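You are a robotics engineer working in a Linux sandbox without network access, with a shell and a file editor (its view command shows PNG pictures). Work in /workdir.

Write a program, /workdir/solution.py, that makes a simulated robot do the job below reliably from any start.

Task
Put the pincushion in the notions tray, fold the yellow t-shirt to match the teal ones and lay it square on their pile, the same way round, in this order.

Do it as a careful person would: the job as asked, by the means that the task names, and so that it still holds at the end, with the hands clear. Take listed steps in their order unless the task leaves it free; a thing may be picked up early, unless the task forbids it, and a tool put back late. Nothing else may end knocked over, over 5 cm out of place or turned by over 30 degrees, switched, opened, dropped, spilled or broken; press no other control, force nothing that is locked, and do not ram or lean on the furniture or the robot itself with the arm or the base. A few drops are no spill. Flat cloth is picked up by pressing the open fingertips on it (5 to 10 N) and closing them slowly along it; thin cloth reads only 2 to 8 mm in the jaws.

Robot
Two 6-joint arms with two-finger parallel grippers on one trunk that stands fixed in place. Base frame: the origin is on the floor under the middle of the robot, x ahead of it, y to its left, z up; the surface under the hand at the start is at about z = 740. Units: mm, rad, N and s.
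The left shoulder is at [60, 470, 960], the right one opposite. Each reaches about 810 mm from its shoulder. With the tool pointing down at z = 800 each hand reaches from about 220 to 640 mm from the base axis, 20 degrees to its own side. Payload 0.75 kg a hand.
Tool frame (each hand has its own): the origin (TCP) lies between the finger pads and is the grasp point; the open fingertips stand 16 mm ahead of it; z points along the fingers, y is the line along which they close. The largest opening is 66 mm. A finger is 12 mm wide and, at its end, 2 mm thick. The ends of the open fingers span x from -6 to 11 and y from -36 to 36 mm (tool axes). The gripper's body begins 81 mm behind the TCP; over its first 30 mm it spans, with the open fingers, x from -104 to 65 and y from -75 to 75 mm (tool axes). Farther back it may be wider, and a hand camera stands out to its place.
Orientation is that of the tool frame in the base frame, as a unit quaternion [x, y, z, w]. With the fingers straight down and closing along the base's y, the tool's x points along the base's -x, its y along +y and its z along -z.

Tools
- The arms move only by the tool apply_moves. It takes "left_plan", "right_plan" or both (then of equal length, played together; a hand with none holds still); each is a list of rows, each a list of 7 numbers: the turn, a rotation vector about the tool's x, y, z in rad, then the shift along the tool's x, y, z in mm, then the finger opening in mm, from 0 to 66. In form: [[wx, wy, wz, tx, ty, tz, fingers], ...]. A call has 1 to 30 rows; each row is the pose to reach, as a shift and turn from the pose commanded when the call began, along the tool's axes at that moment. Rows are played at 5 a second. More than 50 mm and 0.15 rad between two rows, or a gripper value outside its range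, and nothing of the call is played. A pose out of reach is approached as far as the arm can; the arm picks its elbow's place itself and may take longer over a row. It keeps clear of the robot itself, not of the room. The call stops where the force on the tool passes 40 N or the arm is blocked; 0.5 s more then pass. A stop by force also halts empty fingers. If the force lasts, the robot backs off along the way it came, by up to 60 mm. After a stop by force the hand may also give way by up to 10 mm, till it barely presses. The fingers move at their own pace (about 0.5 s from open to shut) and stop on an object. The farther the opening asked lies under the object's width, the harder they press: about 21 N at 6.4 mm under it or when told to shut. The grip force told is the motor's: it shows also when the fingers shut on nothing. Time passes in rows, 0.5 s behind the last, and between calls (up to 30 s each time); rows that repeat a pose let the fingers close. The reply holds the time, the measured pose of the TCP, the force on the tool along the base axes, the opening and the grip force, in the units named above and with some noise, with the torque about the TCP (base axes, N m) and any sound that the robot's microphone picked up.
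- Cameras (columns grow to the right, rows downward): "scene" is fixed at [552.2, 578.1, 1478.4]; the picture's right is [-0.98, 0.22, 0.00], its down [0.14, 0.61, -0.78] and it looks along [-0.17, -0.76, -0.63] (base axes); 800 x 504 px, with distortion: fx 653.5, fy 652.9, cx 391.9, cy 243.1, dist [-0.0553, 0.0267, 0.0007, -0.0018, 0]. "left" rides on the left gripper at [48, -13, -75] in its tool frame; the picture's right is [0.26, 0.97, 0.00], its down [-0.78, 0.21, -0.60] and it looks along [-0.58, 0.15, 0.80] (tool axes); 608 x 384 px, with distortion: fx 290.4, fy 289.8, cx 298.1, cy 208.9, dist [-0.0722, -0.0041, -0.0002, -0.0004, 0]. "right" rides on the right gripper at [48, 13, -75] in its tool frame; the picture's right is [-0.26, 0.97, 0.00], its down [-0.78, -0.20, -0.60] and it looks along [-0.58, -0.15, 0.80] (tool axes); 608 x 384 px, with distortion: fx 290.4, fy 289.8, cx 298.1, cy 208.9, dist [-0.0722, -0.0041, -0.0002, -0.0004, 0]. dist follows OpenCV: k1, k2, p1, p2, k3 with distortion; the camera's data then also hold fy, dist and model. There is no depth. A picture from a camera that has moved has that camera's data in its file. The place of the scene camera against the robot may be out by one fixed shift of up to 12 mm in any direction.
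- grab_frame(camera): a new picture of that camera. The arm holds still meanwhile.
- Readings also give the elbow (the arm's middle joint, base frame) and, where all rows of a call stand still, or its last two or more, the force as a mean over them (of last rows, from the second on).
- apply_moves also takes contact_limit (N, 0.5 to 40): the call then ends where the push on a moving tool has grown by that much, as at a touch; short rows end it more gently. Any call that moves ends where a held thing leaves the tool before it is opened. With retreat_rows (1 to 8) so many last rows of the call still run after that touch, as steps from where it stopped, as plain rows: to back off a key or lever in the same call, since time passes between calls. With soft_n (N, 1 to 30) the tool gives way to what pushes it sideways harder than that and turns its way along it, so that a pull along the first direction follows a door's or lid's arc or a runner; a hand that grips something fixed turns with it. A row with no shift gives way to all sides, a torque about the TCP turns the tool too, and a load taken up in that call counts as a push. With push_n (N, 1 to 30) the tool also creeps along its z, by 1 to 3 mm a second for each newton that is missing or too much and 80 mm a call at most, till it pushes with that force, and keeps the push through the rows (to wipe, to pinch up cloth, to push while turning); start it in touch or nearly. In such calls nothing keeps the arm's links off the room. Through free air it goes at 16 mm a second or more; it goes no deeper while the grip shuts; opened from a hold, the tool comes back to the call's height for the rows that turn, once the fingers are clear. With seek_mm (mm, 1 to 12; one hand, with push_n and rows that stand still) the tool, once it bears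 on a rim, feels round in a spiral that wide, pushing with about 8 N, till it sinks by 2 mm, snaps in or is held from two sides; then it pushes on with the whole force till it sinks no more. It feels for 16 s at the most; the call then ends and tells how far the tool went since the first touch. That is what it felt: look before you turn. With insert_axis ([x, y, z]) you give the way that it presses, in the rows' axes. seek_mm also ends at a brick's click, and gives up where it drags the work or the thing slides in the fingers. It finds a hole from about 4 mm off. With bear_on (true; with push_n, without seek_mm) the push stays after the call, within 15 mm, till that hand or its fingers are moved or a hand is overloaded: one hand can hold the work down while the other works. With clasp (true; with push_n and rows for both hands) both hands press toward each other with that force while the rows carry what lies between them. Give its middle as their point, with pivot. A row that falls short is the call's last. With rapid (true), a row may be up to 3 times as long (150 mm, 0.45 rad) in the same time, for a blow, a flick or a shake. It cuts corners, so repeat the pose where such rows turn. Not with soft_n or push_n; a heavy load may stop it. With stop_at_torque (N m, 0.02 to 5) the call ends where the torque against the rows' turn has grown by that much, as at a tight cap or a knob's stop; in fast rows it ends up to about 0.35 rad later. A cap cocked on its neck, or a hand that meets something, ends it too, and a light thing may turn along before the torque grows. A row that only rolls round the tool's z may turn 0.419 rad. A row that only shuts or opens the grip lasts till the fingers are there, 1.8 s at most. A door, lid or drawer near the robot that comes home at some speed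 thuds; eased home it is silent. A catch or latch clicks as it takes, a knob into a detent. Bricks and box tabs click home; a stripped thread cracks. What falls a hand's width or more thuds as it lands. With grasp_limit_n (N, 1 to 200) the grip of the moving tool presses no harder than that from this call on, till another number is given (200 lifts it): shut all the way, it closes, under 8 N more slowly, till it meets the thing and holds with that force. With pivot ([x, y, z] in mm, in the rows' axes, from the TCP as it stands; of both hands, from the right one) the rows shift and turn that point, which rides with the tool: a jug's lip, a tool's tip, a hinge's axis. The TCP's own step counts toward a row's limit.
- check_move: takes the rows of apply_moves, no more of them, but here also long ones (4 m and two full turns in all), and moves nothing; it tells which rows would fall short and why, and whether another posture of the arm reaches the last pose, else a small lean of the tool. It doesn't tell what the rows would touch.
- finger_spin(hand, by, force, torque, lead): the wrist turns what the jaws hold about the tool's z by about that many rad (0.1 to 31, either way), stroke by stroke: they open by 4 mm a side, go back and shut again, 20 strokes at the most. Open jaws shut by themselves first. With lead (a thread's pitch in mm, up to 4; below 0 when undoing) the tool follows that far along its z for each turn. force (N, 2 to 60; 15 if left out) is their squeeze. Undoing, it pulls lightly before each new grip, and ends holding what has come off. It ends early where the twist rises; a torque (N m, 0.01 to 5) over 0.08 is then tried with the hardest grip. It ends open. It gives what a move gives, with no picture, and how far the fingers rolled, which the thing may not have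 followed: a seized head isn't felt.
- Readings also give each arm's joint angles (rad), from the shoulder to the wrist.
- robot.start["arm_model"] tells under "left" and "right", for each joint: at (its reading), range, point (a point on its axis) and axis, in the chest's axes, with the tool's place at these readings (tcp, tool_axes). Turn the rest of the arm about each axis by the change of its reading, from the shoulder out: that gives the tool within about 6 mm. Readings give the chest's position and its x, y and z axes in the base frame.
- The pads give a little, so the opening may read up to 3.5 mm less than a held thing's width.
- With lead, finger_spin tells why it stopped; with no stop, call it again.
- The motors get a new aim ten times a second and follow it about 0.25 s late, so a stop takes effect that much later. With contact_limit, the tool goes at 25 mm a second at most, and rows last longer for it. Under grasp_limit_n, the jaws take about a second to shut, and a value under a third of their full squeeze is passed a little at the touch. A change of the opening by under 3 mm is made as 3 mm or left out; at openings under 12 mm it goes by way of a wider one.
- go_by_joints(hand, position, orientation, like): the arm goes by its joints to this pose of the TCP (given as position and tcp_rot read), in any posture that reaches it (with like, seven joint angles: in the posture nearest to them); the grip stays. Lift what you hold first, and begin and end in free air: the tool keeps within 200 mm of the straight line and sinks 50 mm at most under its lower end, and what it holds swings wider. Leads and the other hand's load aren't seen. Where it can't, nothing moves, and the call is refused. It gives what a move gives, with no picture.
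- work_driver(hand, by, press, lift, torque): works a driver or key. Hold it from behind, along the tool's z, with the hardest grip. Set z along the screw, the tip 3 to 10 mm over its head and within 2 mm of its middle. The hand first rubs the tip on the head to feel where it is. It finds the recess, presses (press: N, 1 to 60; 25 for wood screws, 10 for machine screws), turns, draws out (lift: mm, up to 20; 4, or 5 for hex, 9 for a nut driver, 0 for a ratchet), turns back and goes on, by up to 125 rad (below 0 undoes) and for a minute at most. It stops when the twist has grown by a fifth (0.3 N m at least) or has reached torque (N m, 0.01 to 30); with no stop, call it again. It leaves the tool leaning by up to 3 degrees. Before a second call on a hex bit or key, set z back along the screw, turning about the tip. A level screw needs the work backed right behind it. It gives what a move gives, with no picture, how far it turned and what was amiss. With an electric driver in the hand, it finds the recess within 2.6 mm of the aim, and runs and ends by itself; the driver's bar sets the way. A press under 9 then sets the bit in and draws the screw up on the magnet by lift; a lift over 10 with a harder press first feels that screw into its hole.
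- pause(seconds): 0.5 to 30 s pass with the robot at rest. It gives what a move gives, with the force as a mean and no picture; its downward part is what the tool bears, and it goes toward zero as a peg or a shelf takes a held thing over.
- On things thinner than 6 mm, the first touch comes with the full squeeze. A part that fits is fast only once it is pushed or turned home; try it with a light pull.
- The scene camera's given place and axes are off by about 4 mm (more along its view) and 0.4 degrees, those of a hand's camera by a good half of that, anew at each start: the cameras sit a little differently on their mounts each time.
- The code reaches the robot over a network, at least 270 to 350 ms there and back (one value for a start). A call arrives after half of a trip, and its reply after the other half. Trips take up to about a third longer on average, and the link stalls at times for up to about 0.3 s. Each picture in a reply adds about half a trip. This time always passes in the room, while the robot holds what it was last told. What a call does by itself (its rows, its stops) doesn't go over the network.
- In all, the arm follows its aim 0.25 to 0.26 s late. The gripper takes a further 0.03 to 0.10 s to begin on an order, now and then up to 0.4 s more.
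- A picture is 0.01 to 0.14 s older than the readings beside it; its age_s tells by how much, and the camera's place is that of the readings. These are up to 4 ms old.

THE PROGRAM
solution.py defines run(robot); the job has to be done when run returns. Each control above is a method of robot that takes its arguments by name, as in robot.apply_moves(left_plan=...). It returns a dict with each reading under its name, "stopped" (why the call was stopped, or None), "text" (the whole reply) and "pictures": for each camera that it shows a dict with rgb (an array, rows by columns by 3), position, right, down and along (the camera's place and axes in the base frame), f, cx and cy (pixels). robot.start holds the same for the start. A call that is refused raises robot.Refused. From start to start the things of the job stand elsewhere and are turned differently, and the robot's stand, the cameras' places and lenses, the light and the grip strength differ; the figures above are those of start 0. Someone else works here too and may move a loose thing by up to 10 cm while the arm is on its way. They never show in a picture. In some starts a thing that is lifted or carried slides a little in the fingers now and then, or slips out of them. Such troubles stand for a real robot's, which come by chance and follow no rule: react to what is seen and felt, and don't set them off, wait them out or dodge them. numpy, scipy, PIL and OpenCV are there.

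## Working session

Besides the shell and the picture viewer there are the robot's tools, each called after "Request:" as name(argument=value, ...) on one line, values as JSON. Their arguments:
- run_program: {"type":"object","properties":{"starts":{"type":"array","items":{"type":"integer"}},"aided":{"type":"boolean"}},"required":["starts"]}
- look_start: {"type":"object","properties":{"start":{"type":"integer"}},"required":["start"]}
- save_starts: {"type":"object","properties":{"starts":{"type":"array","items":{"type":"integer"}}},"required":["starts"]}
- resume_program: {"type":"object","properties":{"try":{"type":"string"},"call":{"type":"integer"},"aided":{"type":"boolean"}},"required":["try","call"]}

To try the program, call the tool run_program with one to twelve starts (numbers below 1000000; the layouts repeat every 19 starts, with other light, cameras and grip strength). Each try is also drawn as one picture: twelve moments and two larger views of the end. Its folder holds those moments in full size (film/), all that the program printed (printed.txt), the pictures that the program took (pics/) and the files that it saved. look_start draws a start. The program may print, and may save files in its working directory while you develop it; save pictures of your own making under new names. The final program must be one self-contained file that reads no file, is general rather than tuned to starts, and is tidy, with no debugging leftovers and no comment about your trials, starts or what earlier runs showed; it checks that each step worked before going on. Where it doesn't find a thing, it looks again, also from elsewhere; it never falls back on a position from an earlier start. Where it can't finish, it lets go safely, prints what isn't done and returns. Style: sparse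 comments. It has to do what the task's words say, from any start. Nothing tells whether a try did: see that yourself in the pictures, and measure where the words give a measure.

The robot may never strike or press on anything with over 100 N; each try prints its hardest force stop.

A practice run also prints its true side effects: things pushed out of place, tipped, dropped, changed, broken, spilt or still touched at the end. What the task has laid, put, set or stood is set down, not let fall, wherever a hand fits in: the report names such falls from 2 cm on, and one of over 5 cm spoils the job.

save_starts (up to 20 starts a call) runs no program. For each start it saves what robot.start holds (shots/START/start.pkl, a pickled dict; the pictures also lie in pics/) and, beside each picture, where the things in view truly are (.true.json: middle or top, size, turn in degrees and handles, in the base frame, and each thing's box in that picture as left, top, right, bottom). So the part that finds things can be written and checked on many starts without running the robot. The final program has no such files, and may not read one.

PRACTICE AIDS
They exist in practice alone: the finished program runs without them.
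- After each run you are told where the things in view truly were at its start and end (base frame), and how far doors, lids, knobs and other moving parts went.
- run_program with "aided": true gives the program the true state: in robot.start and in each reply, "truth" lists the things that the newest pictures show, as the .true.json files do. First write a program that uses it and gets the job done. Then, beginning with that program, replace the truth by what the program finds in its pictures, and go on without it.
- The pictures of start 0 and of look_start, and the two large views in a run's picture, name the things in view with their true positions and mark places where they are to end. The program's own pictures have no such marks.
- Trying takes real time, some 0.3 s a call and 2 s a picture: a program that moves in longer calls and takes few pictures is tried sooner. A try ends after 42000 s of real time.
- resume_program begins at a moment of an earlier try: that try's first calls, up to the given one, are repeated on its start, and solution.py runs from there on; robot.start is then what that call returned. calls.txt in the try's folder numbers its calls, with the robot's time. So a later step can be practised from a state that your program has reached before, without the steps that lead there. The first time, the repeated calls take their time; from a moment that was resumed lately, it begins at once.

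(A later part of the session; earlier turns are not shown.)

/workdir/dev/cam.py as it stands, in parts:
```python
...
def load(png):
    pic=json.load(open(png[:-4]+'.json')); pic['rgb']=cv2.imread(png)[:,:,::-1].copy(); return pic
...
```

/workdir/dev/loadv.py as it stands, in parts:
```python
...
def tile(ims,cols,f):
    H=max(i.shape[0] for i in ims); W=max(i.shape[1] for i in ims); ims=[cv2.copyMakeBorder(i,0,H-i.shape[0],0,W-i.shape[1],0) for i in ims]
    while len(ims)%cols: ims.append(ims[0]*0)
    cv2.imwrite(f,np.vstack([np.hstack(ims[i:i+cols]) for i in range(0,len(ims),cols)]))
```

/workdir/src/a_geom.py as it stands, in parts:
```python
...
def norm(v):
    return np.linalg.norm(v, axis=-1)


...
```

View /workdir/tmp/a.png

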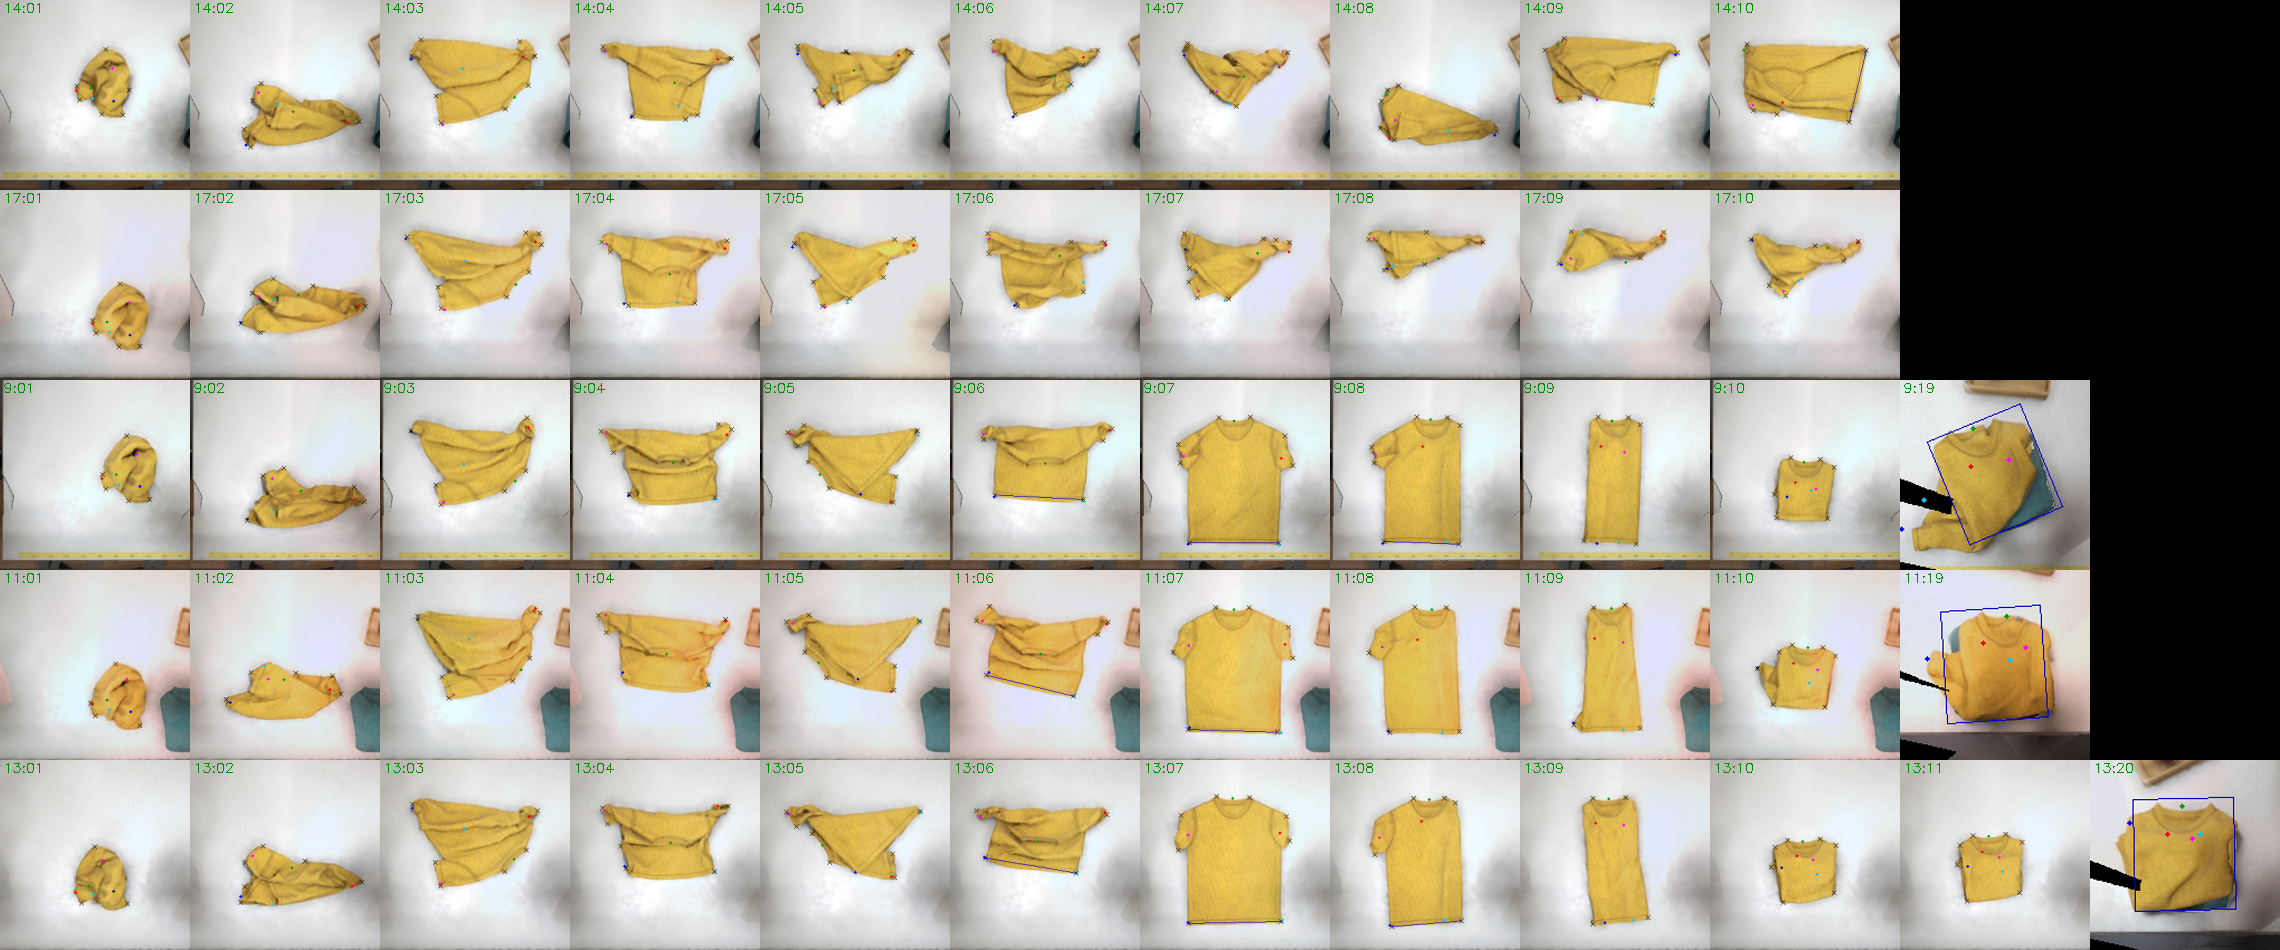

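```bash
cd /workdir && cat > dev/close.py <<'E'
import sys,glob,pickle,cv2,numpy as np
# close.py run starts [n last right views] [size]
rows=[]; k=int(sys.argv[3]) if len(sys.argv)>3 else 5; S=int(sys.argv[4]) if len(sys.argv)>4 else 340
for n in sys.argv[2].split(','):
    ims=[]
    for f in sorted(glob.glob(f'/workdir/runs/{sys.argv[1]}_start{n}/v*_right.pkl'))[-k:]:
        v=pickle.load(open(f,'rb')); im=cv2.imdecode(v['jpg'],1)[:,:,::-1]; im=np.clip(im*1.25,0,255).astype(np.uint8)
        b,g,r=[im[...,i].astype(float) for i in range(3)]; m=(b<.6*g)&(g>.6*r)&(r>60); m=cv2.erode(m.astype(np.uint8),np.ones((15,15)))>0; y,x=np.nonzero(m); c=(int(np.median(x)),int(np.median(y))) if len(x) else (300,100)
        im=cv2.resize(cv2.getRectSubPix(im,(210,210),c),(S,S),interpolation=cv2.INTER_CUBIC); cv2.putText(im,n,(3,14),0,0.5,(0,140,0),1); ims.append(im)
    rows.append(np.hstack(ims))
cv2.imwrite('/workdir/tmp/a.png',np.vstack(rows))
E
python3 dev/close.py 019 0,13,11,2; cat dev/design.py | head -70
```

```text
import sys,pickle
exec(open('src/a_geom.py').read()+open('src/b_view.py').read())
np.set_printoptions(suppress=True,linewidth=200,precision=2)
st=pickle.load(open('shots/4/start.pkl','rb'))
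base={}
for h in HANDS:
    p=np.array(st[h+'_position']); R=Rotation.from_quat(st[h+'_tcp_rot']).as_matrix(); v=View(h,st['pictures'][h],p,R)
    base[h]=(v,R.T@(v.place-p),R.T@v.axes)
import copy
def fake(h,p,R):
    v0,c,A=base[h]; v=copy.copy(v0); v.R=R; v.lines=joint_lines(h,p,R); v.read_place=p+R@c; v.read_axes=R@A; return v.correct(np.zeros(12))
TABLES=[(226,890,-687,310),(190,853,-740,260),(270,933,-615,385)]
def info(h,p,R,E):
    v=fake(h,p,R); H=np.zeros((28,28)); o=0 if h=='left' else 12
    for k in range(4):
        ax=k//2
        t=np.arange(E[2]+(50 if k==0 else 400),E[3]-(50 if k==0 else 0),10.) if ax==0 else np.arange(E[0],E[1]-(200 if k==2 else 0),10.)
        P=np.zeros((len(t),3)); P[:,2]=740; P[:,ax]=E[k]; P[:,1-ax]=t
        v.correct(np.zeros(12)); u=v.project(P); ok=(u[:,0]>3)&(u[:,0]<604)&(u[:,1]>3)&(u[:,1]<380)
        ok[ok]=v.clear[u[ok,1].astype(int),u[ok,0].astype(int)]
        lab,n=ndimage.label(ok)
        for i in range(1,n+1):
            e=u[lab==i][[0,-1]]; L=norm(e[1]-e[0])
            if L<50: continue
            b=v.rays(e); b/=norm_rows(b)[:,None]
            def f(x):
                v.correct(x[o:o+12]*ERROR_SPREAD); nn=np.zeros(3); nn[ax]=v.place[2]-740; nn[2]=E[k]+x[24+k]-v.place[ax]
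                return 290*(b@v.axes.T)@unit(nn)
            J=np.zeros((2,28)); f0=f(np.zeros(28))
            for j in list(range(o,o+12))+[24+k]: J[:,j]=(f(1e-3*np.eye(28)[j])-f0)/1e-3
            H+=J.T@J*min(L,200)/100/0.6**2
    return H
W=[]
for h,o in(('left',0),('right',12)):
    for x in (300,450,600):
        for y in (-100,50,200)+((400,) if h=='right' else ()):
            p=np.array([x,y*SIGN[h],756.])
            for lean in range(0,60,5):
                R=tool(outward(h,p),lean)
                if reachable(h,p,R): break
            ax,pt=joint_lines(h,p,R); J=np.zeros((3,28)); J[:,o:o+6]=(np.cross(ax,p-pt)*ERROR_SPREAD[:6,None]).T; W.append(J)
W=np.vstack(W); H0=np.diag([1.]*24+[1e-4]*4)
def score(Hs): return np.mean([np.sqrt(np.trace(W@np.linalg.solve(H0+H,W.T))/len(W)*3) for H in Hs])
rng=np.random.default_rng(0); C=[]
for h in HANDS:
    n=0
    while n<250:
        p=np.round([rng.uniform(280,560),SIGN[h]*rng.uniform(-100,200 if h=='left' else 420),rng.uniform(920,1280)],-1)
        yaw=np.round(outward(h,p)+rng.uniform(-70,70),-1); lean=5*np.round(rng.uniform(-30,30)/5); R=tool(yaw,lean)
        if not all(reachable(h,p+d,R) for d in (0,[0,0,15],[15,0,0],[0,-15*SIGN[h],0])): continue
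        n+=1; C.append((h,p,yaw,lean,np.array([info(h,p,R,E) for E in TABLES])))
pickle.dump(C,open('tmp/cands.pkl','wb'))
for N in (4,6,8):
    sel=[int(rng.integers(250))+250*(i%2) for i in range(2*N)]
    for sweep in range(4):
        for i in range(2*N):
            rest=sum(C[j][4] for k,j in enumerate(sel) if k!=i); r=[j for j in range(250*(i%2),250*(i%2)+250) if j not in sel[:i]+sel[i+1:]]
            sel[i]=r[int(np.argmin([score(rest+C[j][4]) for j in r]))]
    print(N,score(sum(C[j][4] for j in sel)))
    for j in sorted(sel): print('  ',C[j][:4])
```

View /workdir/tmp/a.png

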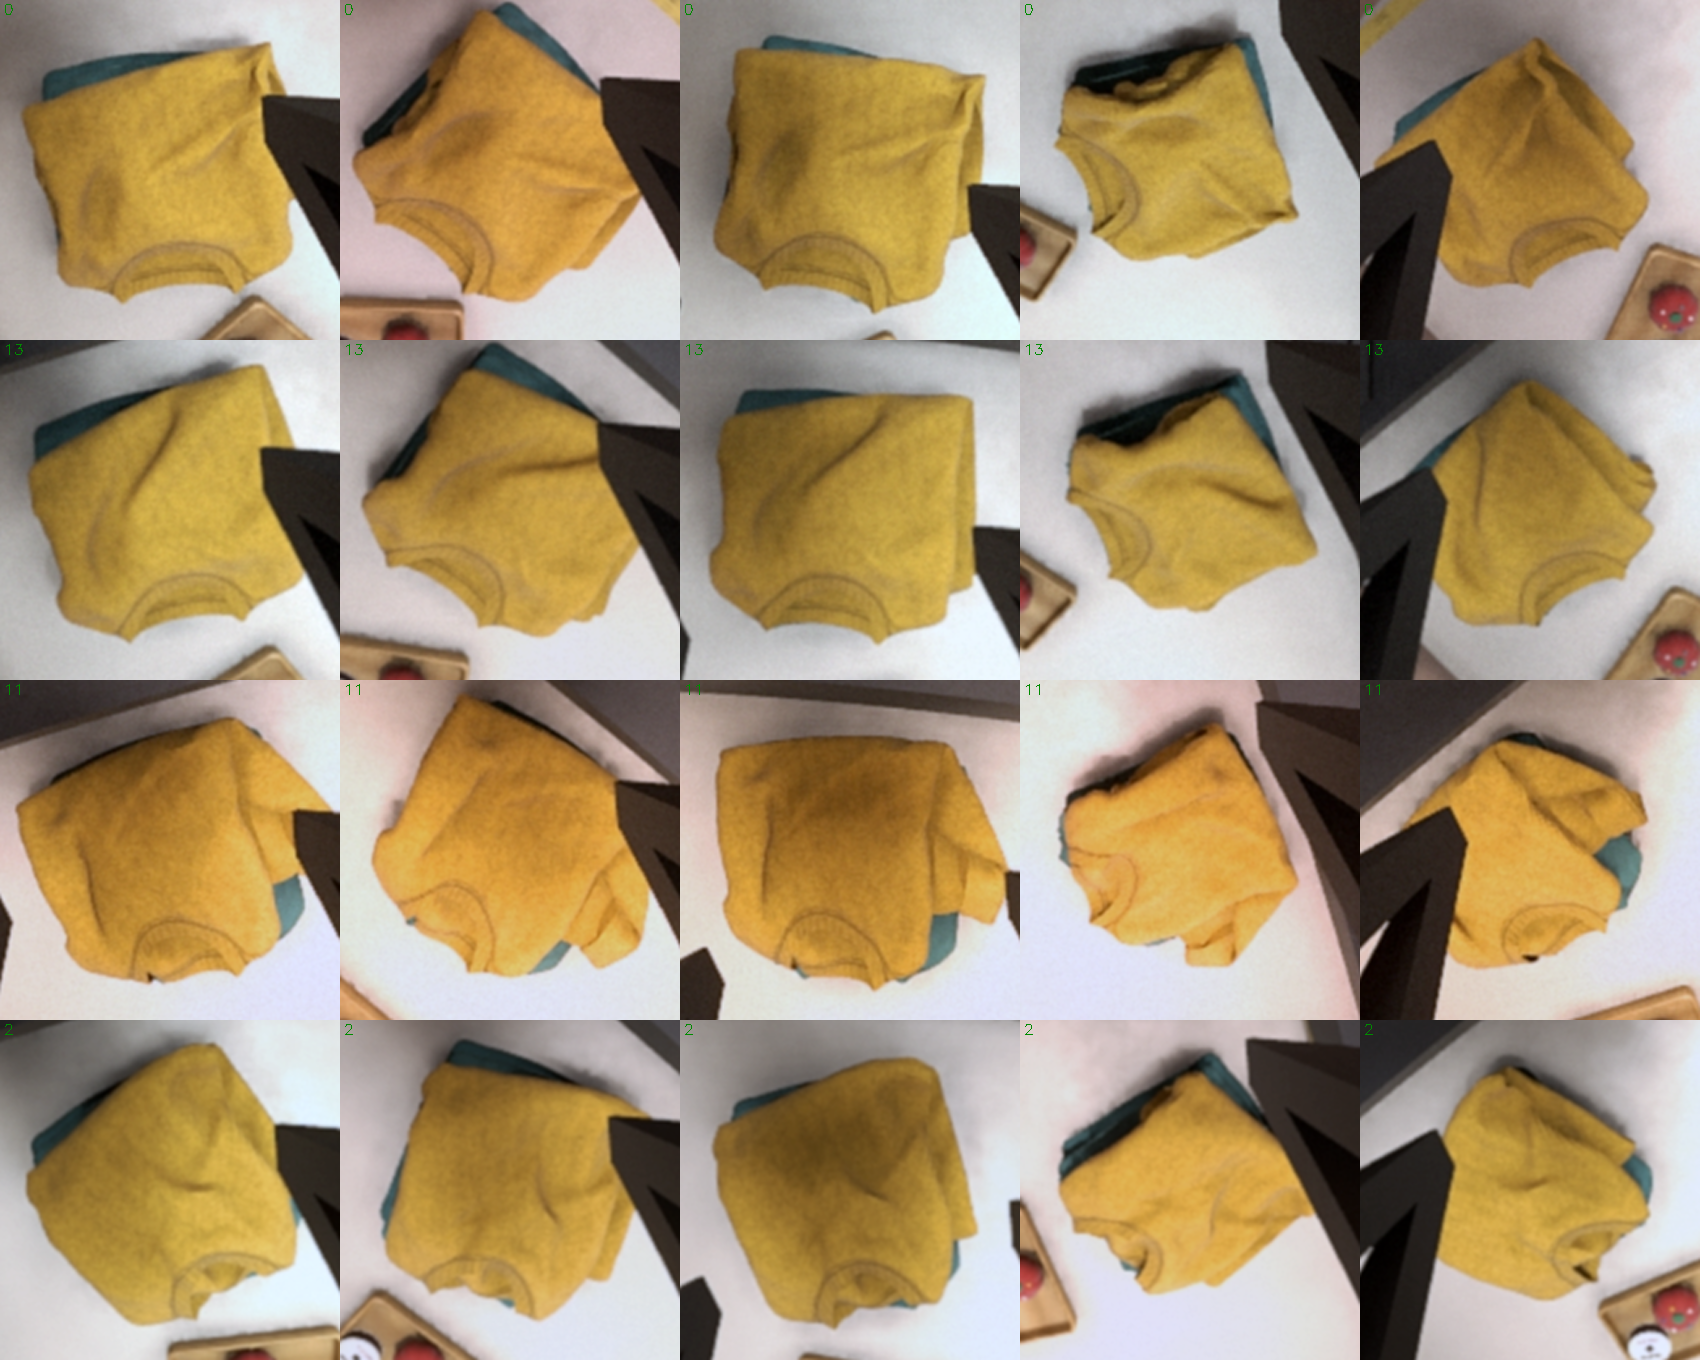

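```bash
cd /workdir && ls runs | tr '\n' ' '; echo; for r in $(ls runs | cut -c1-3 | sort -u); do d=$(ls -d runs/${r}_* | head -1); echo "$r: $(grep -h "^SIDE_PATH\|^HEM_PATH\|^ *\"left\": \[(40" $d/solution.py 2>/dev/null | tr '\n' ' ' | cut -c1-330)"; done; cat dev/x5.py dev/x6.py | cut -c1-220
```

```text
002_start8 004_start36 004_start6 004_start8 005_start1 005_start12 005_start36 005_start4 005_start6 005_start8 006_start0 006_start1 006_start11 006_start12 006_start13 006_start14 006_start36 006_start6 006_start8 006_start9 007_start0 007_start1 007_start14 007_start8 008_start14 009_start14 010_start14 011_start14 012_start14 013_start14 014_start14 015_start14 016_start14 017_start14 018_start0 018_start1 018_start11 018_start12 018_start13 018_start14 018_start17 018_start2 018_start4 018_start6 018_start8 018_start9 019_start0 019_start1 019_start11 019_start12 019_start13 019_start14 019_start17 019_start2 019_start4 019_start6 019_start8 019_start9 
002: 
004: 
005: 
006: 
007: 
008: 
009: 
010: 
011: 
012: 
013: 
014: 
015: 
016: 
017: 
018: SIDE_PATH = [(40, 90), (125, 180), (140, 148), (80, 45), (45, 22), (0, 11)] HEM_PATH = [(50, 80), (145, 138), (20, 135), (-70, 50), (-110, 20)] 
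019: SIDE_PATH = {"right": [(40, 90), (125, 180), (140, 148), (80, 45), (35, 22), (-18, 11)],              "left": [(40, 90), (125, 178), (168, 142), (88, 48), (35, 22), (-18, 11)]} HEM_PATH = [(50, 80), (140, 125), (20, 122), (-70, 50), (-110, 20)] 
def zlay(job, back=85):
    rig = job.rig; W = frame(job); o = W.loc(outline(job.shirt)); L = o[:, 0].max(); band = o[abs(o[:, 0] - L + back) < 20, 1]; mid = (band.max() + band.min()) / 2
    log("strip", L, band.min(), band.max()); rig.move({"left": [ASIDE["left"]]})
    a = L - back; yaw = heading(W.u) % 180 - 90; yaw += 180 * (yaw < 0)
    log("pinch", job.pinch({"right": job.grip("right", W(a, mid), yaw, 66)}))
    hang = a - 33; d = job.pile.axis; yaw1 = wrap(rig.aim["right"][3] + heading(d) - heading(W.u)); P = lambda s, z, step=25: way(at(job.pile.point(s), 40 + z), step=step)
    rig.move({"right": [job.rise("right", 15), way(at(W(a - 70, mid), 150), step=30), way(at(W(a - 170, mid), hang + 70), step=30)]}); scene(job, "up")
    hem = hang - 110 - 95
    rig.move({"right": [way(at(job.pile.point(hem + 15), hang + 75), yaw1, step=30), way(), way(), way()]}); scene(job, "over")
    rig.move({"right": [P(hem + 15, hang + 5), P(hem - 50, hang - 40)]}); scene(job, "touch")
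    rig.move({"right": [P(-95, 115)]}); scene(job, "hemlaid")
    rig.move({"right": [P(-60, 95), P(-25, 55), P(-10, 22, 12)]}); scene(job, "down")
    rig.move({"right": [P(-16, 2, 5)] + [way(at(job.pile.point(-16 + o / 2), 42 + .3 * k), opening=o) for k, o in enumerate((14, 26, 38, 52, 66, 66))] + [P(17, 70, 15)]})
    end_shot(job)
def drag(job, u, gap=60, high=80):
    rig = job.rig; B = Box.around(job.shirt, near=job.pile.axis); log("packet", vars(B)); rig.move({"left": [job.rise("left", 70), way((250, 130, 1130), -60, (-8, -15))]})
    o = B.local(outline(job.shirt)); edge = np.median(o[(abs(o[:, 0]) < 30) & (o[:, 1] < 0), 1]); inner = gap - 6
    grip = B.point(0, edge + inner - gap / 2); yaw = heading(B.axis)
    log("pinch", job.pinch({"right": job.grip("right", grip, yaw, gap)}))
    yaw1 = heading(job.pile.axis); P = lambda v, z, step=20, o=None: way(at(job.pile.point(0, v), z), yaw1, opening=o, step=step); stop = -B.width / 2 + inner
    rig.move({"right": [job.rise("right", 15), way(at(grip - 40 * left_of(B.axis), high), step=15), P(100, high)]}); scene(job, "edge")
    for v in (50, 10, stop): rig.move({"right": [P(v, high)]}); scene(job, "on")
    rig.move({"right": [P(stop - 6, 54, 6)]}); scene(job, "low")
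    rig.move({"right": [P(stop - 6, 54, 6)] + [P(stop - 6 - o / 2, 54 + k, o=o) for k, o in enumerate((14, 26, 38, 52, 66, 66))] + [P(stop - 39, 110, 15)]})
    end_shot(job)

def zlay2(job):
    rig = job.rig; W = frame(job); o = W.loc(outline(job.shirt)); L = o[:, 0].max(); band = o[abs(o[:, 0] - L + 50) < 15, 1]
    V = {"left": band.max() - 13, "right": band.min() + 13}; U = {k: o[abs(o[:, 1] - V[k]) < 4, 0].max() for k in HANDS}; log("strip", L, V, U)
    log("pinch", job.pinch({k: job.grip(k, W(U[k] - 12, V[k]), heading(SIGN[k] * W.v), 40) for k in HANDS}))
    hang = np.mean(list(U.values())) - 32; mid = W(L, (V["left"] + V["right"]) / 2)[1]; gap = V["left"] - V["right"] + 4
    P = lambda k, x, z, lean=0, step=30: way(at((x, mid + SIGN[k] * gap / 2), z), lean=(lean, 0), step=step); x0 = W(L, 0)[0]
    rig.move({k: [job.rise(k, 15), P(k, x0 + 60, 130), P(k, x0 + 150, 300), P(k, x0 + 90, hang + 25), P(k, 320, hang + 25), way(), way()] for k in HANDS}); scene(job, "hang")
    top = 190 - 55
    rig.move({k: [P(k, 325, hang - 5), P(k, 330 + hang - top - 15, top + 15)] for k in HANDS}); scene(job, "hemlaid")
    fold = 330 + hang - top - 15
    rig.move({k: [P(k, fold - 50, top - 5, 10), P(k, fold - 105, top - 50, 25), P(k, fold - top, 24, 35, 20)] for k in HANDS}); scene(job, "laid")
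    rig.move({k: [way(opening=30), way(), P(k, fold - top - 25, 60, 35)] for k in HANDS})
    job.see_shirt(); shot(job, "packet"); return W

def half_inner(job, inner=55, Lt=197):
    rig = job.rig; W = frame(job); o = W.loc(outline(job.shirt))
    M = o[:, 0].max() - Lt; band = o[abs(o[:, 0] - M) < 15, 1]; mid = (band.max() + band.min()) / 2; V = {k: mid + SIGN[k] * inner for k in HANDS}; log("half", M, V, band.min(), band.max())
    lean = {k: -SIGN[k] * 24 * W.v for k in HANDS}
    log("pinch", job.pinch({k: way(at(W(M, V[k])), heading(SIGN[k] * W.v), lean[k], 40) for k in HANDS}))
    P = lambda k, du, z, step=30: way(at(W(M + du, V[k] + 1 * SIGN[k]), z), lean=lean[k], step=step)
    rig.move({k: [job.rise(k, 12), P(k, 50, 75), P(k, 135, 118)] for k in HANDS}); scene(job, "apex")
    rig.move({k: [P(k, 10, 118)] for k in HANDS}); scene(job, "flip")
    rig.move({k: [P(k, -70, 50), P(k, -110, 20)] for k in HANDS})
    job.release(HANDS, 40); job.see_shirt(); shot(job, "half"); return W
```

```bash
cd /workdir; which gcc cc clang g++ tcc rustc go 2>/dev/null; python3 -c "import numba" 2>&1 | tail -1; nproc; grep -c "" solution.py; awk '/> tuck_side/{n++} n>=1' runs/019_start4/log.txt | grep "^  c\|PINCH" | head -24 | cut -c1-230
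```

```text
ModuleNotFoundError: No module named 'numba'
2
1293
PINCH {'right': ([578.0, -45.0], 'A@98'), 'left': ([283.0, -56.0], 'hem1@70')}
  c84 t=184.7 w=1337 | r [578, -45, 762, 11, 26, 5, 28] err [ 0.1 -4.1 -4.3] F [-10 -10   3] op 27.8 | l [283, -56, 762, 1, 0, 0, 28] err [-0.7  1.1 -1.4] F [ 0 -1  2] op 27.8 
  c85 t=188.4 w=1388 | r [575, -47, 732, 11, 26, 5, 0] err [ 6.3  2.6 12.6] F [-7 -9  8] op 2.8 | l [282, -53, 732, 1, 0, 0, 0] err [ 2.3 -5.1 10.6] F [-3 10 10] op 3.2 
  c86 t=193.2 w=1489 | l [280, -74, 751, 1, 0, 0, 0] err [1.4 0.7 1.7] F [-5 12  2] op 3.2 | r [581, -63, 751, 11, 16, 12, 0] err [ 0.8 -0.8  0.5] F [13 11 -4] op 2.2 
  c87 t=195.4 w=1525 | l [280, -74, 801, 1, 0, 0, 30] err [ 1.4 -0.4  3. ] F [ 0 -1 -3] op 30.2 | r [581, -63, 801, 11, 16, 12, 30] err [ 0.8 -1.3  0.7] F [ 2  3 -4] op 30.4 
  c88 t=198.5 w=1528 | l [329, 178, 1137, -3, -18, -11, 66] err [ 2.3  0.1 -6.1] F [-3  1 -4] op 66.0 | r [345, -142, 1150, -19, -19, 21, 66] err [-0.7  1.8  1.6] F [-1  0 -3] op 65.6 
PINCH {'left': ([574.0, 92.0], 'A@70'), 'right': ([283.0, 79.0], 'hem0@71')}
  c91 t=203.9 w=1534 | l [574, 92, 762, 3, 18, 1, 28] err [ 1.9 -0.3  0.9] F [-10  10   1] op 28.0 | r [283, 79, 762, 3, 2, 0, 28] err [-2.8  1.5  1. ] F [ -4 -14   1] op 27.8 
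  c92 t=207.7 w=1591 | l [571, 94, 732, 3, 18, 1, 0] err [ 5.  -3.6 12.5] F [-9  8  9] op 3.6 | r [281, 75, 732, 3, 2, 0, 0] err [-1.7  5.   8.5] F [ -5 -10   6] op 2.2 
  c93 t=212.7 w=1688 | l [576, 110, 751, 3, 9, -6, 0] err [-3.1  0.2 -1.7] F [ 0 -2  2] op 3.4 | r [279, 96, 751, 3, 2, 5, 0] err [-0.4 -2.5  0.6] F [ -4 -14   2] op 2.2 
  c94 t=214.7 w=1722 | l [576, 110, 801, 3, 10, -7, 30] err [-2.9  2.3 -4.1] F [ 2 -3 -4] op 30.4 | r [279, 96, 801, 3, 2, 6, 30] err [-0.  -2.3 -2.2] F [ 1  1 -3] op 30.2 
  c95 t=217.9 w=1725 | l [329, 178, 1137, -3, -18, -11, 66] err [0.3 0.9 0.9] F [ 1  0 -3] op 65.8 | r [345, -142, 1150, -19, -19, 21, 66] err [ 0.6 -0.3  1.9] F [-9 -6 -6] op 66.0 
PINCH {'left': ([444.0, 91.0], 'A@102'), 'right': ([453.0, -19.0], 'B@79')}
  c98 t=223.8 w=1738 | l [444, 91, 762, 95, 2, -24, 40] err [ 0.5 -1.4  1.2] F [-1  1  3] op 41.8 | r [453, -19, 762, -85, -2, 24, 40] err [0.1 1.6 2.1] F [-1 -2  2] op 39.0 
  c99 t=228.1 w=1833 | l [441, 94, 732, 95, 2, -24, 0] err [ 2.5 -5.9 11.3] F [-2  1  6] op 3.2 | r [451, -22, 732, -85, -2, 24, 0] err [ 3.1  6.  11.4] F [-4 -4  7] op 4.2 
  c100 t=232.6 w=1997 | l [334, 83, 760, 95, 2, -24, 0] err [-2.8 -1.1  0.6] F [ 0 -1  3] op 3.2 | r [344, -29, 760, -85, -2, 24, 0] err [-1.1 -0.2 -0.6] F [ 5  6 -3] op 4.0 
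  c101 t=234.8 w=2071 | l [334, 83, 810, 95, 2, -24, 40] err [-1.6 -2.   1.3] F [ 0  0 -4] op 40.2 | r [344, -29, 810, -85, -2, 24, 40] err [0.4 2.6 0.6] F [ 0  0 -4] op 40.0 
  c102 t=239.0 w=2075 | l [329, 178, 1137, -3, -18, -11, 66] err [-2.1 -0.2  0.9] F [-7  5 -6] op 64.2 | r [345, -142, 1150, -19, -19, 21, 66] err [-0.4  0.6 -1.2] F [-8 -4 -6] op 65.6 
  c105 t=244.0 w=2081 | l [400, 215, 950, -90, 0, -6, 66] err [-1.   0.3 -0.5] F [ 0 -1  3] op 64.2 
  c106 t=246.5 w=2083 | r [304, -423, 1040, 0, -12, 0, 66] err [-1.1 -2.6 -0.5] F [5 2 2] op 65.6 
  c108 t=249.9 w=2087 | r [336, -492, 1040, 50, -8, -9, 66] err [ 0.1  0.4 -0.4] F [-5  0 -3] op 65.6 
PINCH {'right': ([416.0, -30.0], 'B@31')}
  c110 t=254.6 w=2108 | r [416, -30, 762, 2, 0, 0, 60] err [-5.  -1.2 -2.2] F [-2 -3  3] op 59.6 
  c111 t=258.4 w=2195 | r [414, -33, 732, 2, 0, 0, 0] err [ 0.2 15.1 16.9] F [ 1  2 11] op 7.4 
```

```bash
cd /workdir && cat > dev/sim2.py <<'E'
"""quasi-static 2D cloth cross-section"""
import numpy as np, cv2
from scipy.linalg import solve
class Rope:
    def __init__(s, a, b, L=16., t=3., mu=.5, muc=.5, l=4.):
        s.s=np.arange(a,b+.1,l); s.n=n=len(s.s); s.l=l; s.t=t; s.mu=mu; s.muc=muc; s.x=np.c_[s.s,np.full(n,t/2)]; s.pin={}; s.trail=[]; s.floor=lambda x:0*x
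        D=np.diff(np.eye(n),2,axis=0); s.KB=np.kron(D.T@D*L**3/l**3,np.eye(2)); s.ks=3000./l; s.kc=60.; s.v=0*s.x
    def contacts(s,x,r):
        a=x[:-1]; e=x[1:]-a; d=x[:,None]-a[None]; u=np.clip((d*e).sum(-1)/(e*e).sum(-1),0,1); q=d-u[...,None]*e; dist=np.hypot(q[...,0],q[...,1])
        I,J=np.indices(dist.shape); dist[np.abs(I-J-.5)<2.2]=99; j=dist.argmin(1); i=np.nonzero(dist[np.arange(s.n),j]<r)[0]; j=j[i]; return i,j,u[i,j],q[i,j]/np.maximum(dist[i,j],1e-6)[:,None]
    def step(s):
        n=s.n; x0=s.x.copy(); i,j,u,N=s.contacts(x0,s.t+3); m=len(i); r=np.arange(m)
        W=np.zeros((m+n,n)); W[r,i]=1; W[r,j]-=1-u; W[r,j+1]-=u; W[m:]=np.eye(n); N=np.r_[N,np.tile([0,1.],(n,1))]; T=np.c_[N[:,1],-N[:,0]]
        Jn=(W[:,:,None]*N[:,None]).reshape(m+n,-1); Jt=(W[:,:,None]*T[:,None]).reshape(m+n,-1); gap=np.r_[np.full(m,s.t),np.full(n,s.t/2)]; mu=np.r_[np.full(m,s.muc),np.full(n,s.mu)]
        X0=x0.ravel(); X=(x0+.7*s.v).ravel(); fn=mu*s.kc*np.maximum(gap-Jn@X0,0); damp=1.0; P=np.zeros(2*n); G=np.zeros(2*n)
        for k,p in s.pin.items(): P[2*k:2*k+2]=3000; G[2*k:2*k+2]=p
        g0=np.tile([0,s.l],n); a=np.arange(n-1)
        for it in range(7):
            x=X.reshape(-1,2); e=np.diff(x,axis=0); d=np.hypot(*e.T); e/=d[:,None]; Js=np.zeros((n-1,n,2)); Js[a,a]=-e; Js[a,a+1]=e; Js=Js.reshape(n-1,-1)
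            Jp=np.zeros((n-1,n,2)); Jp[a,a]=-e[:,::-1]*[1,-1]; Jp[a,a+1]=e[:,::-1]*[1,-1]; Jp=Jp.reshape(n-1,-1); ten=s.ks*(d-s.l)
            pen=np.maximum(gap-Jn@X,0); sl=Jt@(X-X0); kf=fn/np.maximum(np.abs(sl),.02)
            g=s.KB@X+g0+Js.T@ten-s.kc*Jn.T@pen+Jt.T@(kf*sl)+damp*(X-X0)+P*(X-G)
            H=s.KB+s.ks*Js.T@Js+Jp.T@(Jp*(np.maximum(ten,0)/d)[:,None])+Jn.T@(Jn*(s.kc*(gap-Jn@X>-.05))[:,None])+Jt.T@(Jt*kf[:,None])+np.diag(damp+P)
            dx=-solve(H,g,assume_a='pos',check_finite=False); X=X+dx*min(1,1.5/np.abs(dx).max())
            if np.abs(dx).max()<.02: break
        s.x=X.reshape(-1,2); s.v=np.clip(s.x-x0,-1.5,1.5)
    def rest(s,k=30):
        for _ in range(k): s.step()
    def pinch(s,v,gap=28):
        top=np.nonzero(np.abs(s.x[:,0]-v)<3)[0]; k=top[np.argmin(np.abs(s.s[top]))]; h=int(round(gap/2/s.l)); a,b=s.x[k-h].copy(),s.x[k+h].copy(); s.x[k,1]+=1.5; s.hand=np.array([v,s.x[k,1]])
        for f in np.linspace(0,1,25):
            s.pin={k-h:a+f*(s.hand+[-2.5,0]-a),k+h:b+f*(s.hand+[2.5,0]-b),k:s.hand+[0,np.sqrt(max((h*s.l)**2-(h*s.l*(1-f)+2.5*f)**2,0))*.9]}; s.step()
    def go(s,p):
        n=int(np.linalg.norm(p-s.hand)/1.5)+1; d=(np.array(p)-s.hand)/n
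        for _ in range(n): s.hand=s.hand+d; s.pin={k:q+d for k,q in s.pin.items()}; s.step()
        s.rest(8); s.trail.append(s.x.copy())
    def release(s): s.pin={}; s.rest(50); s.trail.append(s.x.copy())
    def picture(s,title='',k=1.5):
        im=np.full((int(215*k),int(460*k),3),255,np.uint8); px=lambda x:np.int32(np.c_[(230-x[:,0])*k,(205-x[:,1])*k]*4)
        for j,x in enumerate(s.trail):
            c=cv2.applyColorMap(np.uint8([[255*j/len(s.trail)]]),cv2.COLORMAP_JET)[0,0].tolist() if j<len(s.trail)-1 else (0,0,0); cv2.polylines(im,[px(x)],False,c,1+(j==len(s.trail)-1),cv2.LINE_AA,2)
        cv2.putText(im,title,(3,14),0,.45,(0,0,0),1); s.trail=[]; return im
    def tuck(s,sign,path,v=80):
        s.pinch(sign*v)
        for inward,h in path: s.go(np.array([sign*(v-inward),h]))
        s.release()
    def report(s):
        x=s.x; mid=x[np.argmin(np.abs(s.s)),0]; return f"R {x[:,0].min()-mid:.0f} L {x[:,0].max()-mid:.0f} mid {mid:.0f} tips {x[0,0]-mid:.0f} {x[-1,0]-mid:.0f} H {x[:,1].max():.0f}"
E
cat > tmp/s1.py <<'E'
import os; os.environ['OMP_NUM_THREADS']=os.environ['OPENBLAS_NUM_THREADS']='1'
import sys,time,copy; sys.path.insert(0,'dev'); from sim2 import *
R=[(0,12),(40, 90), (125, 180), (140, 148), (80, 45), (35, 22), (-18, 11)]; Lp=[(0,12),(40, 90), (125, 178), (168, 142), (88, 48), (35, 22), (-18, 11)]
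def job(half):
    t=time.time(); r=Rope(-half,half,L=16,l=5); r.tuck(-1,R); a=r.picture(f'{half} '+r.report()); m=r.x[np.argmin(abs(r.s)),0]; r.x[:,0]-=m; r.tuck(1,Lp); b=r.picture(r.report()); print(time.time()-t); return np.hstack([a,b])
from multiprocessing import Pool
cv2.imwrite('tmp/a.png',np.vstack(Pool(2).map(job,(140,200))))
E
timeout 500 python3 tmp/s1.py
```

```text
1.3393192291259766
2.9878408908843994
```

View /workdir/tmp/a.png

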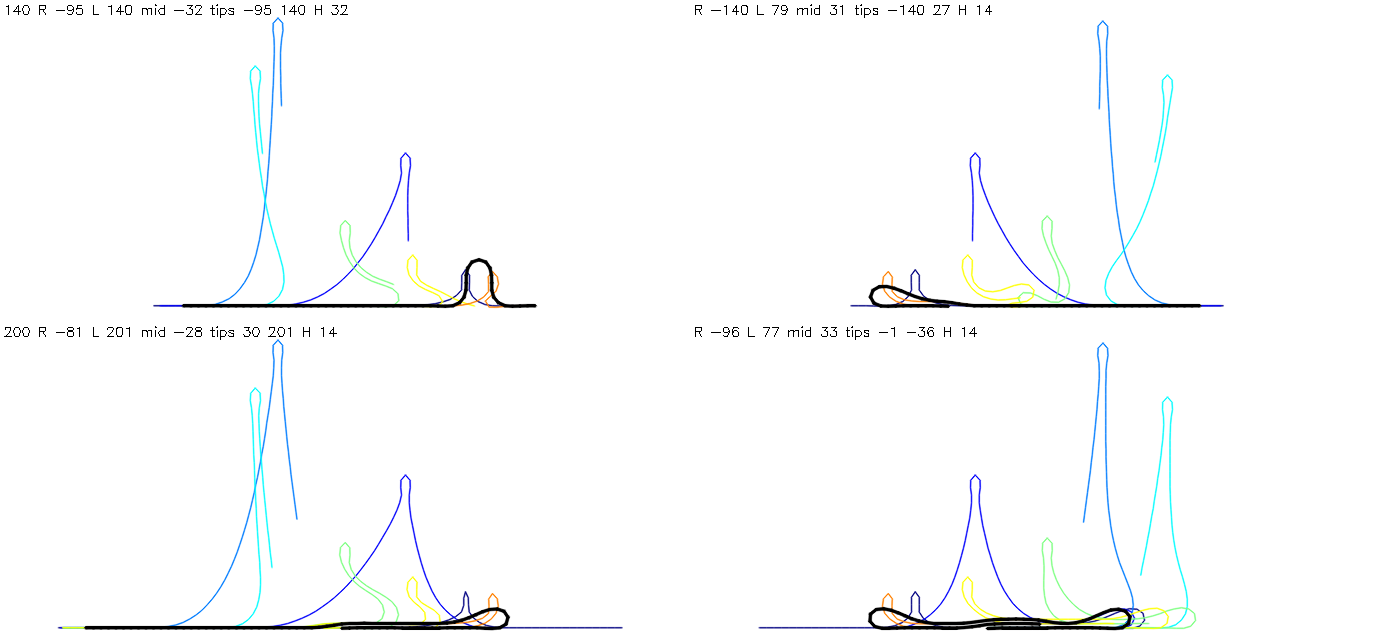

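```bash
cd /workdir && cat > tmp/s2.py <<'E'
import os; os.environ['OMP_NUM_THREADS']=os.environ['OPENBLAS_NUM_THREADS']='1'
import sys,time,copy,itertools; sys.path.insert(0,'dev'); from sim2 import *
P={'old':[(0,12),(40, 90), (125, 178), (168, 142), (88, 48), (35, 22), (-18, 11)],
 'diag':[(0,12),(40,80),(120,160),(135,135),(70,60),(25,18),(-18,11)],
 'diag2':[(0,12),(40,80),(120,160),(135,135),(55,55),(10,18),(-18,11)],
 'diag35':[(0,12),(40,80),(120,160),(135,135),(55,55),(10,20),(-35,11)],
 'arc50':[(0,12),(40,80),(120,160),(135,135),(45,65),(0,28),(-50,11)],
 'low':[(0,12),(25,50),(75,100),(85,85),(50,45),(15,18),(-18,11)],
 'low35':[(0,12),(25,50),(75,100),(85,85),(45,45),(10,20),(-35,11)],}
def job(a):
    name,half,L,mu=a
    r=Rope(-half,half,L=L,l=5,t=4,mu=mu,muc=.5); r.tuck(-1,P[name]); A=r.report(); m=r.x[np.argmin(abs(r.s)),0]; r.x[:,0]-=m; r.trail=[]; r.tuck(1,P[name]); return f'{name:7}{half} L{L} mu{mu} | {A:40} | {r.report()}'
from multiprocessing import Pool
J=[(n,h,L,mu) for n in P for h in (140,200) for L in (16,24) for mu in (.35,.7) if not(h==200 and 'low' in n)]
for l in Pool(2).map(job,J): print(l)
E
timeout 560 python3 tmp/s2.py
```

```text
old    140 L16 mu0.35 | R -78 L 140 mid -33 tips -26 140 H 15    | R -93 L 79 mid 32 tips -55 27 H 15
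old    140 L16 mu0.7 | R -80 L 140 mid -29 tips -29 140 H 15    | R -95 L 79 mid 31 tips -59 27 H 15
old    140 L24 mu0.35 | R -140 L 140 mid -30 tips -140 140 H 2   | R -140 L 140 mid 30 tips -140 140 H 2
old    140 L24 mu0.7 | R -104 L 140 mid -29 tips -83 140 H 21   | R -139 L 139 mid 32 tips -139 139 H 2
old    200 L16 mu0.35 | R -79 L 199 mid -29 tips -7 199 H 15     | R -90 L 78 mid 33 tips -39 -34 H 15
old    200 L16 mu0.7 | R -81 L 200 mid -27 tips 2 200 H 15      | R -94 L 78 mid 32 tips -28 -34 H 15
old    200 L24 mu0.35 | R -198 L 198 mid -27 tips -198 198 H 2   | R -198 L 198 mid 27 tips -198 198 H 2
old    200 L24 mu0.7 | R -79 L 201 mid -26 tips 29 201 H 21     | R -94 L 76 mid 33 tips -3 -35 H 22
diag   140 L16 mu0.35 | R -140 L 140 mid -31 tips -140 140 H 2   | R -140 L 140 mid 31 tips -140 140 H 2
diag   140 L16 mu0.7 | R -81 L 140 mid -28 tips -30 140 H 15    | R -95 L 79 mid 31 tips -60 27 H 15
diag   140 L24 mu0.35 | R -140 L 140 mid -30 tips -140 140 H 2   | R -140 L 140 mid 30 tips -140 140 H 2
diag   140 L24 mu0.7 | R -77 L 140 mid -29 tips -30 140 H 21    | R -93 L 76 mid 32 tips -61 27 H 21
diag   200 L16 mu0.35 | R -130 L 201 mid -29 tips -130 201 H 18  | R -199 L 68 mid 56 tips -199 -55 H 15
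diag   200 L16 mu0.7 | R -81 L 201 mid -26 tips 30 201 H 15     | R -96 L 78 mid 32 tips -1 -34 H 15
diag   200 L24 mu0.35 | R -78 L 200 mid -29 tips 30 200 H 21     | R -94 L 76 mid 33 tips -1 -35 H 22
diag   200 L24 mu0.7 | R -78 L 201 mid -27 tips 30 201 H 21     | R -94 L 76 mid 33 tips -2 -35 H 22
diag2  140 L16 mu0.35 | R -80 L 140 mid -30 tips -29 140 H 15    | R -94 L 79 mid 32 tips -58 27 H 15
diag2  140 L16 mu0.7 | R -80 L 140 mid -29 tips -30 140 H 15    | R -95 L 79 mid 31 tips -60 27 H 15
diag2  140 L24 mu0.35 | R -77 L 140 mid -31 tips -29 140 H 21    | R -92 L 76 mid 32 tips -60 27 H 21
diag2  140 L24 mu0.7 | R -77 L 140 mid -29 tips -30 140 H 21    | R -93 L 76 mid 32 tips -61 27 H 21
diag2  200 L16 mu0.35 | R -81 L 200 mid -28 tips 30 200 H 15     | R -95 L 78 mid 32 tips 1 -35 H 15
diag2  200 L16 mu0.7 | R -81 L 201 mid -26 tips 30 201 H 15     | R -96 L 78 mid 32 tips -1 -34 H 15
diag2  200 L24 mu0.35 | R -78 L 200 mid -29 tips 30 200 H 21     | R -94 L 76 mid 33 tips -1 -35 H 22
diag2  200 L24 mu0.7 | R -78 L 201 mid -27 tips 30 201 H 21     | R -94 L 76 mid 33 tips -2 -35 H 22
diag35 140 L16 mu0.35 | R -80 L 140 mid -47 tips -29 140 H 15    | R -103 L 79 mid 49 tips -75 27 H 15
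diag35 140 L16 mu0.7 | R -81 L 140 mid -45 tips -30 140 H 15    | R -104 L 79 mid 48 tips -77 28 H 15
diag35 140 L24 mu0.35 | R -77 L 140 mid -48 tips -29 140 H 21    | R -101 L 76 mid 49 tips -77 27 H 21
diag35 140 L24 mu0.7 | R -77 L 140 mid -46 tips -30 140 H 21    | R -102 L 76 mid 49 tips -78 27 H 21
diag35 200 L16 mu0.35 | R -81 L 200 mid -45 tips 30 200 H 15     | R -104 L 78 mid 49 tips -16 -34 H 15
diag35 200 L16 mu0.7 | R -81 L 201 mid -43 tips 30 201 H 15     | R -104 L 78 mid 49 tips -18 -34 H 15
diag35 200 L24 mu0.35 | R -78 L 200 mid -46 tips 30 200 H 21     | R -102 L 76 mid 50 tips -18 -35 H 22
diag35 200 L24 mu0.7 | R -78 L 201 mid -44 tips 30 201 H 21     | R -103 L 76 mid 50 tips -19 -35 H 22
arc50  140 L16 mu0.35 | R -80 L 140 mid -62 tips -29 140 H 15    | R -110 L 79 mid 63 tips -90 28 H 15
arc50  140 L16 mu0.7 | R -81 L 140 mid -60 tips -30 140 H 15    | R -111 L 80 mid 62 tips -92 28 H 15
arc50  140 L24 mu0.35 | R -77 L 140 mid -63 tips -29 140 H 21    | R -107 L 76 mid 65 tips -93 27 H 23
arc50  140 L24 mu0.7 | R -77 L 140 mid -61 tips -30 140 H 21    | R -107 L 76 mid 64 tips -93 27 H 24
arc50  200 L16 mu0.35 | R -81 L 200 mid -60 tips 30 200 H 15     | R -111 L 79 mid 64 tips -31 -34 H 15
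arc50  200 L16 mu0.7 | R -81 L 201 mid -58 tips 30 201 H 15     | R -112 L 78 mid 63 tips -32 -34 H 15
arc50  200 L24 mu0.35 | R -78 L 200 mid -60 tips 29 200 H 21     | R -109 L 76 mid 65 tips -33 -35 H 22
arc50  200 L24 mu0.7 | R -79 L 201 mid -58 tips 29 201 H 21     | R -110 L 76 mid 64 tips -35 -35 H 22
low    140 L16 mu0.35 | R -140 L 140 mid -31 tips -140 140 H 2   | R -140 L 140 mid 31 tips -140 140 H 2
low    140 L16 mu0.7 | R -81 L 140 mid -28 tips -30 140 H 15    | R -96 L 79 mid 31 tips -61 27 H 15
low    140 L24 mu0.35 | R -140 L 140 mid -30 tips -140 140 H 2   | R -140 L 140 mid 30 tips -140 140 H 2
low    140 L24 mu0.7 | R -77 L 140 mid -29 tips -30 140 H 21    | R -93 L 76 mid 32 tips -62 27 H 21
low35  140 L16 mu0.35 | R -80 L 140 mid -47 tips -29 140 H 15    | R -104 L 79 mid 49 tips -77 28 H 15
low35  140 L16 mu0.7 | R -81 L 140 mid -45 tips -30 140 H 15    | R -104 L 79 mid 48 tips -78 28 H 15
low35  140 L24 mu0.35 | R -77 L 140 mid -48 tips -29 140 H 21    | R -102 L 76 mid 49 tips -78 27 H 21
low35  140 L24 mu0.7 | R -77 L 140 mid -46 tips -30 140 H 21    | R -102 L 76 mid 49 tips -79 27 H 21
```

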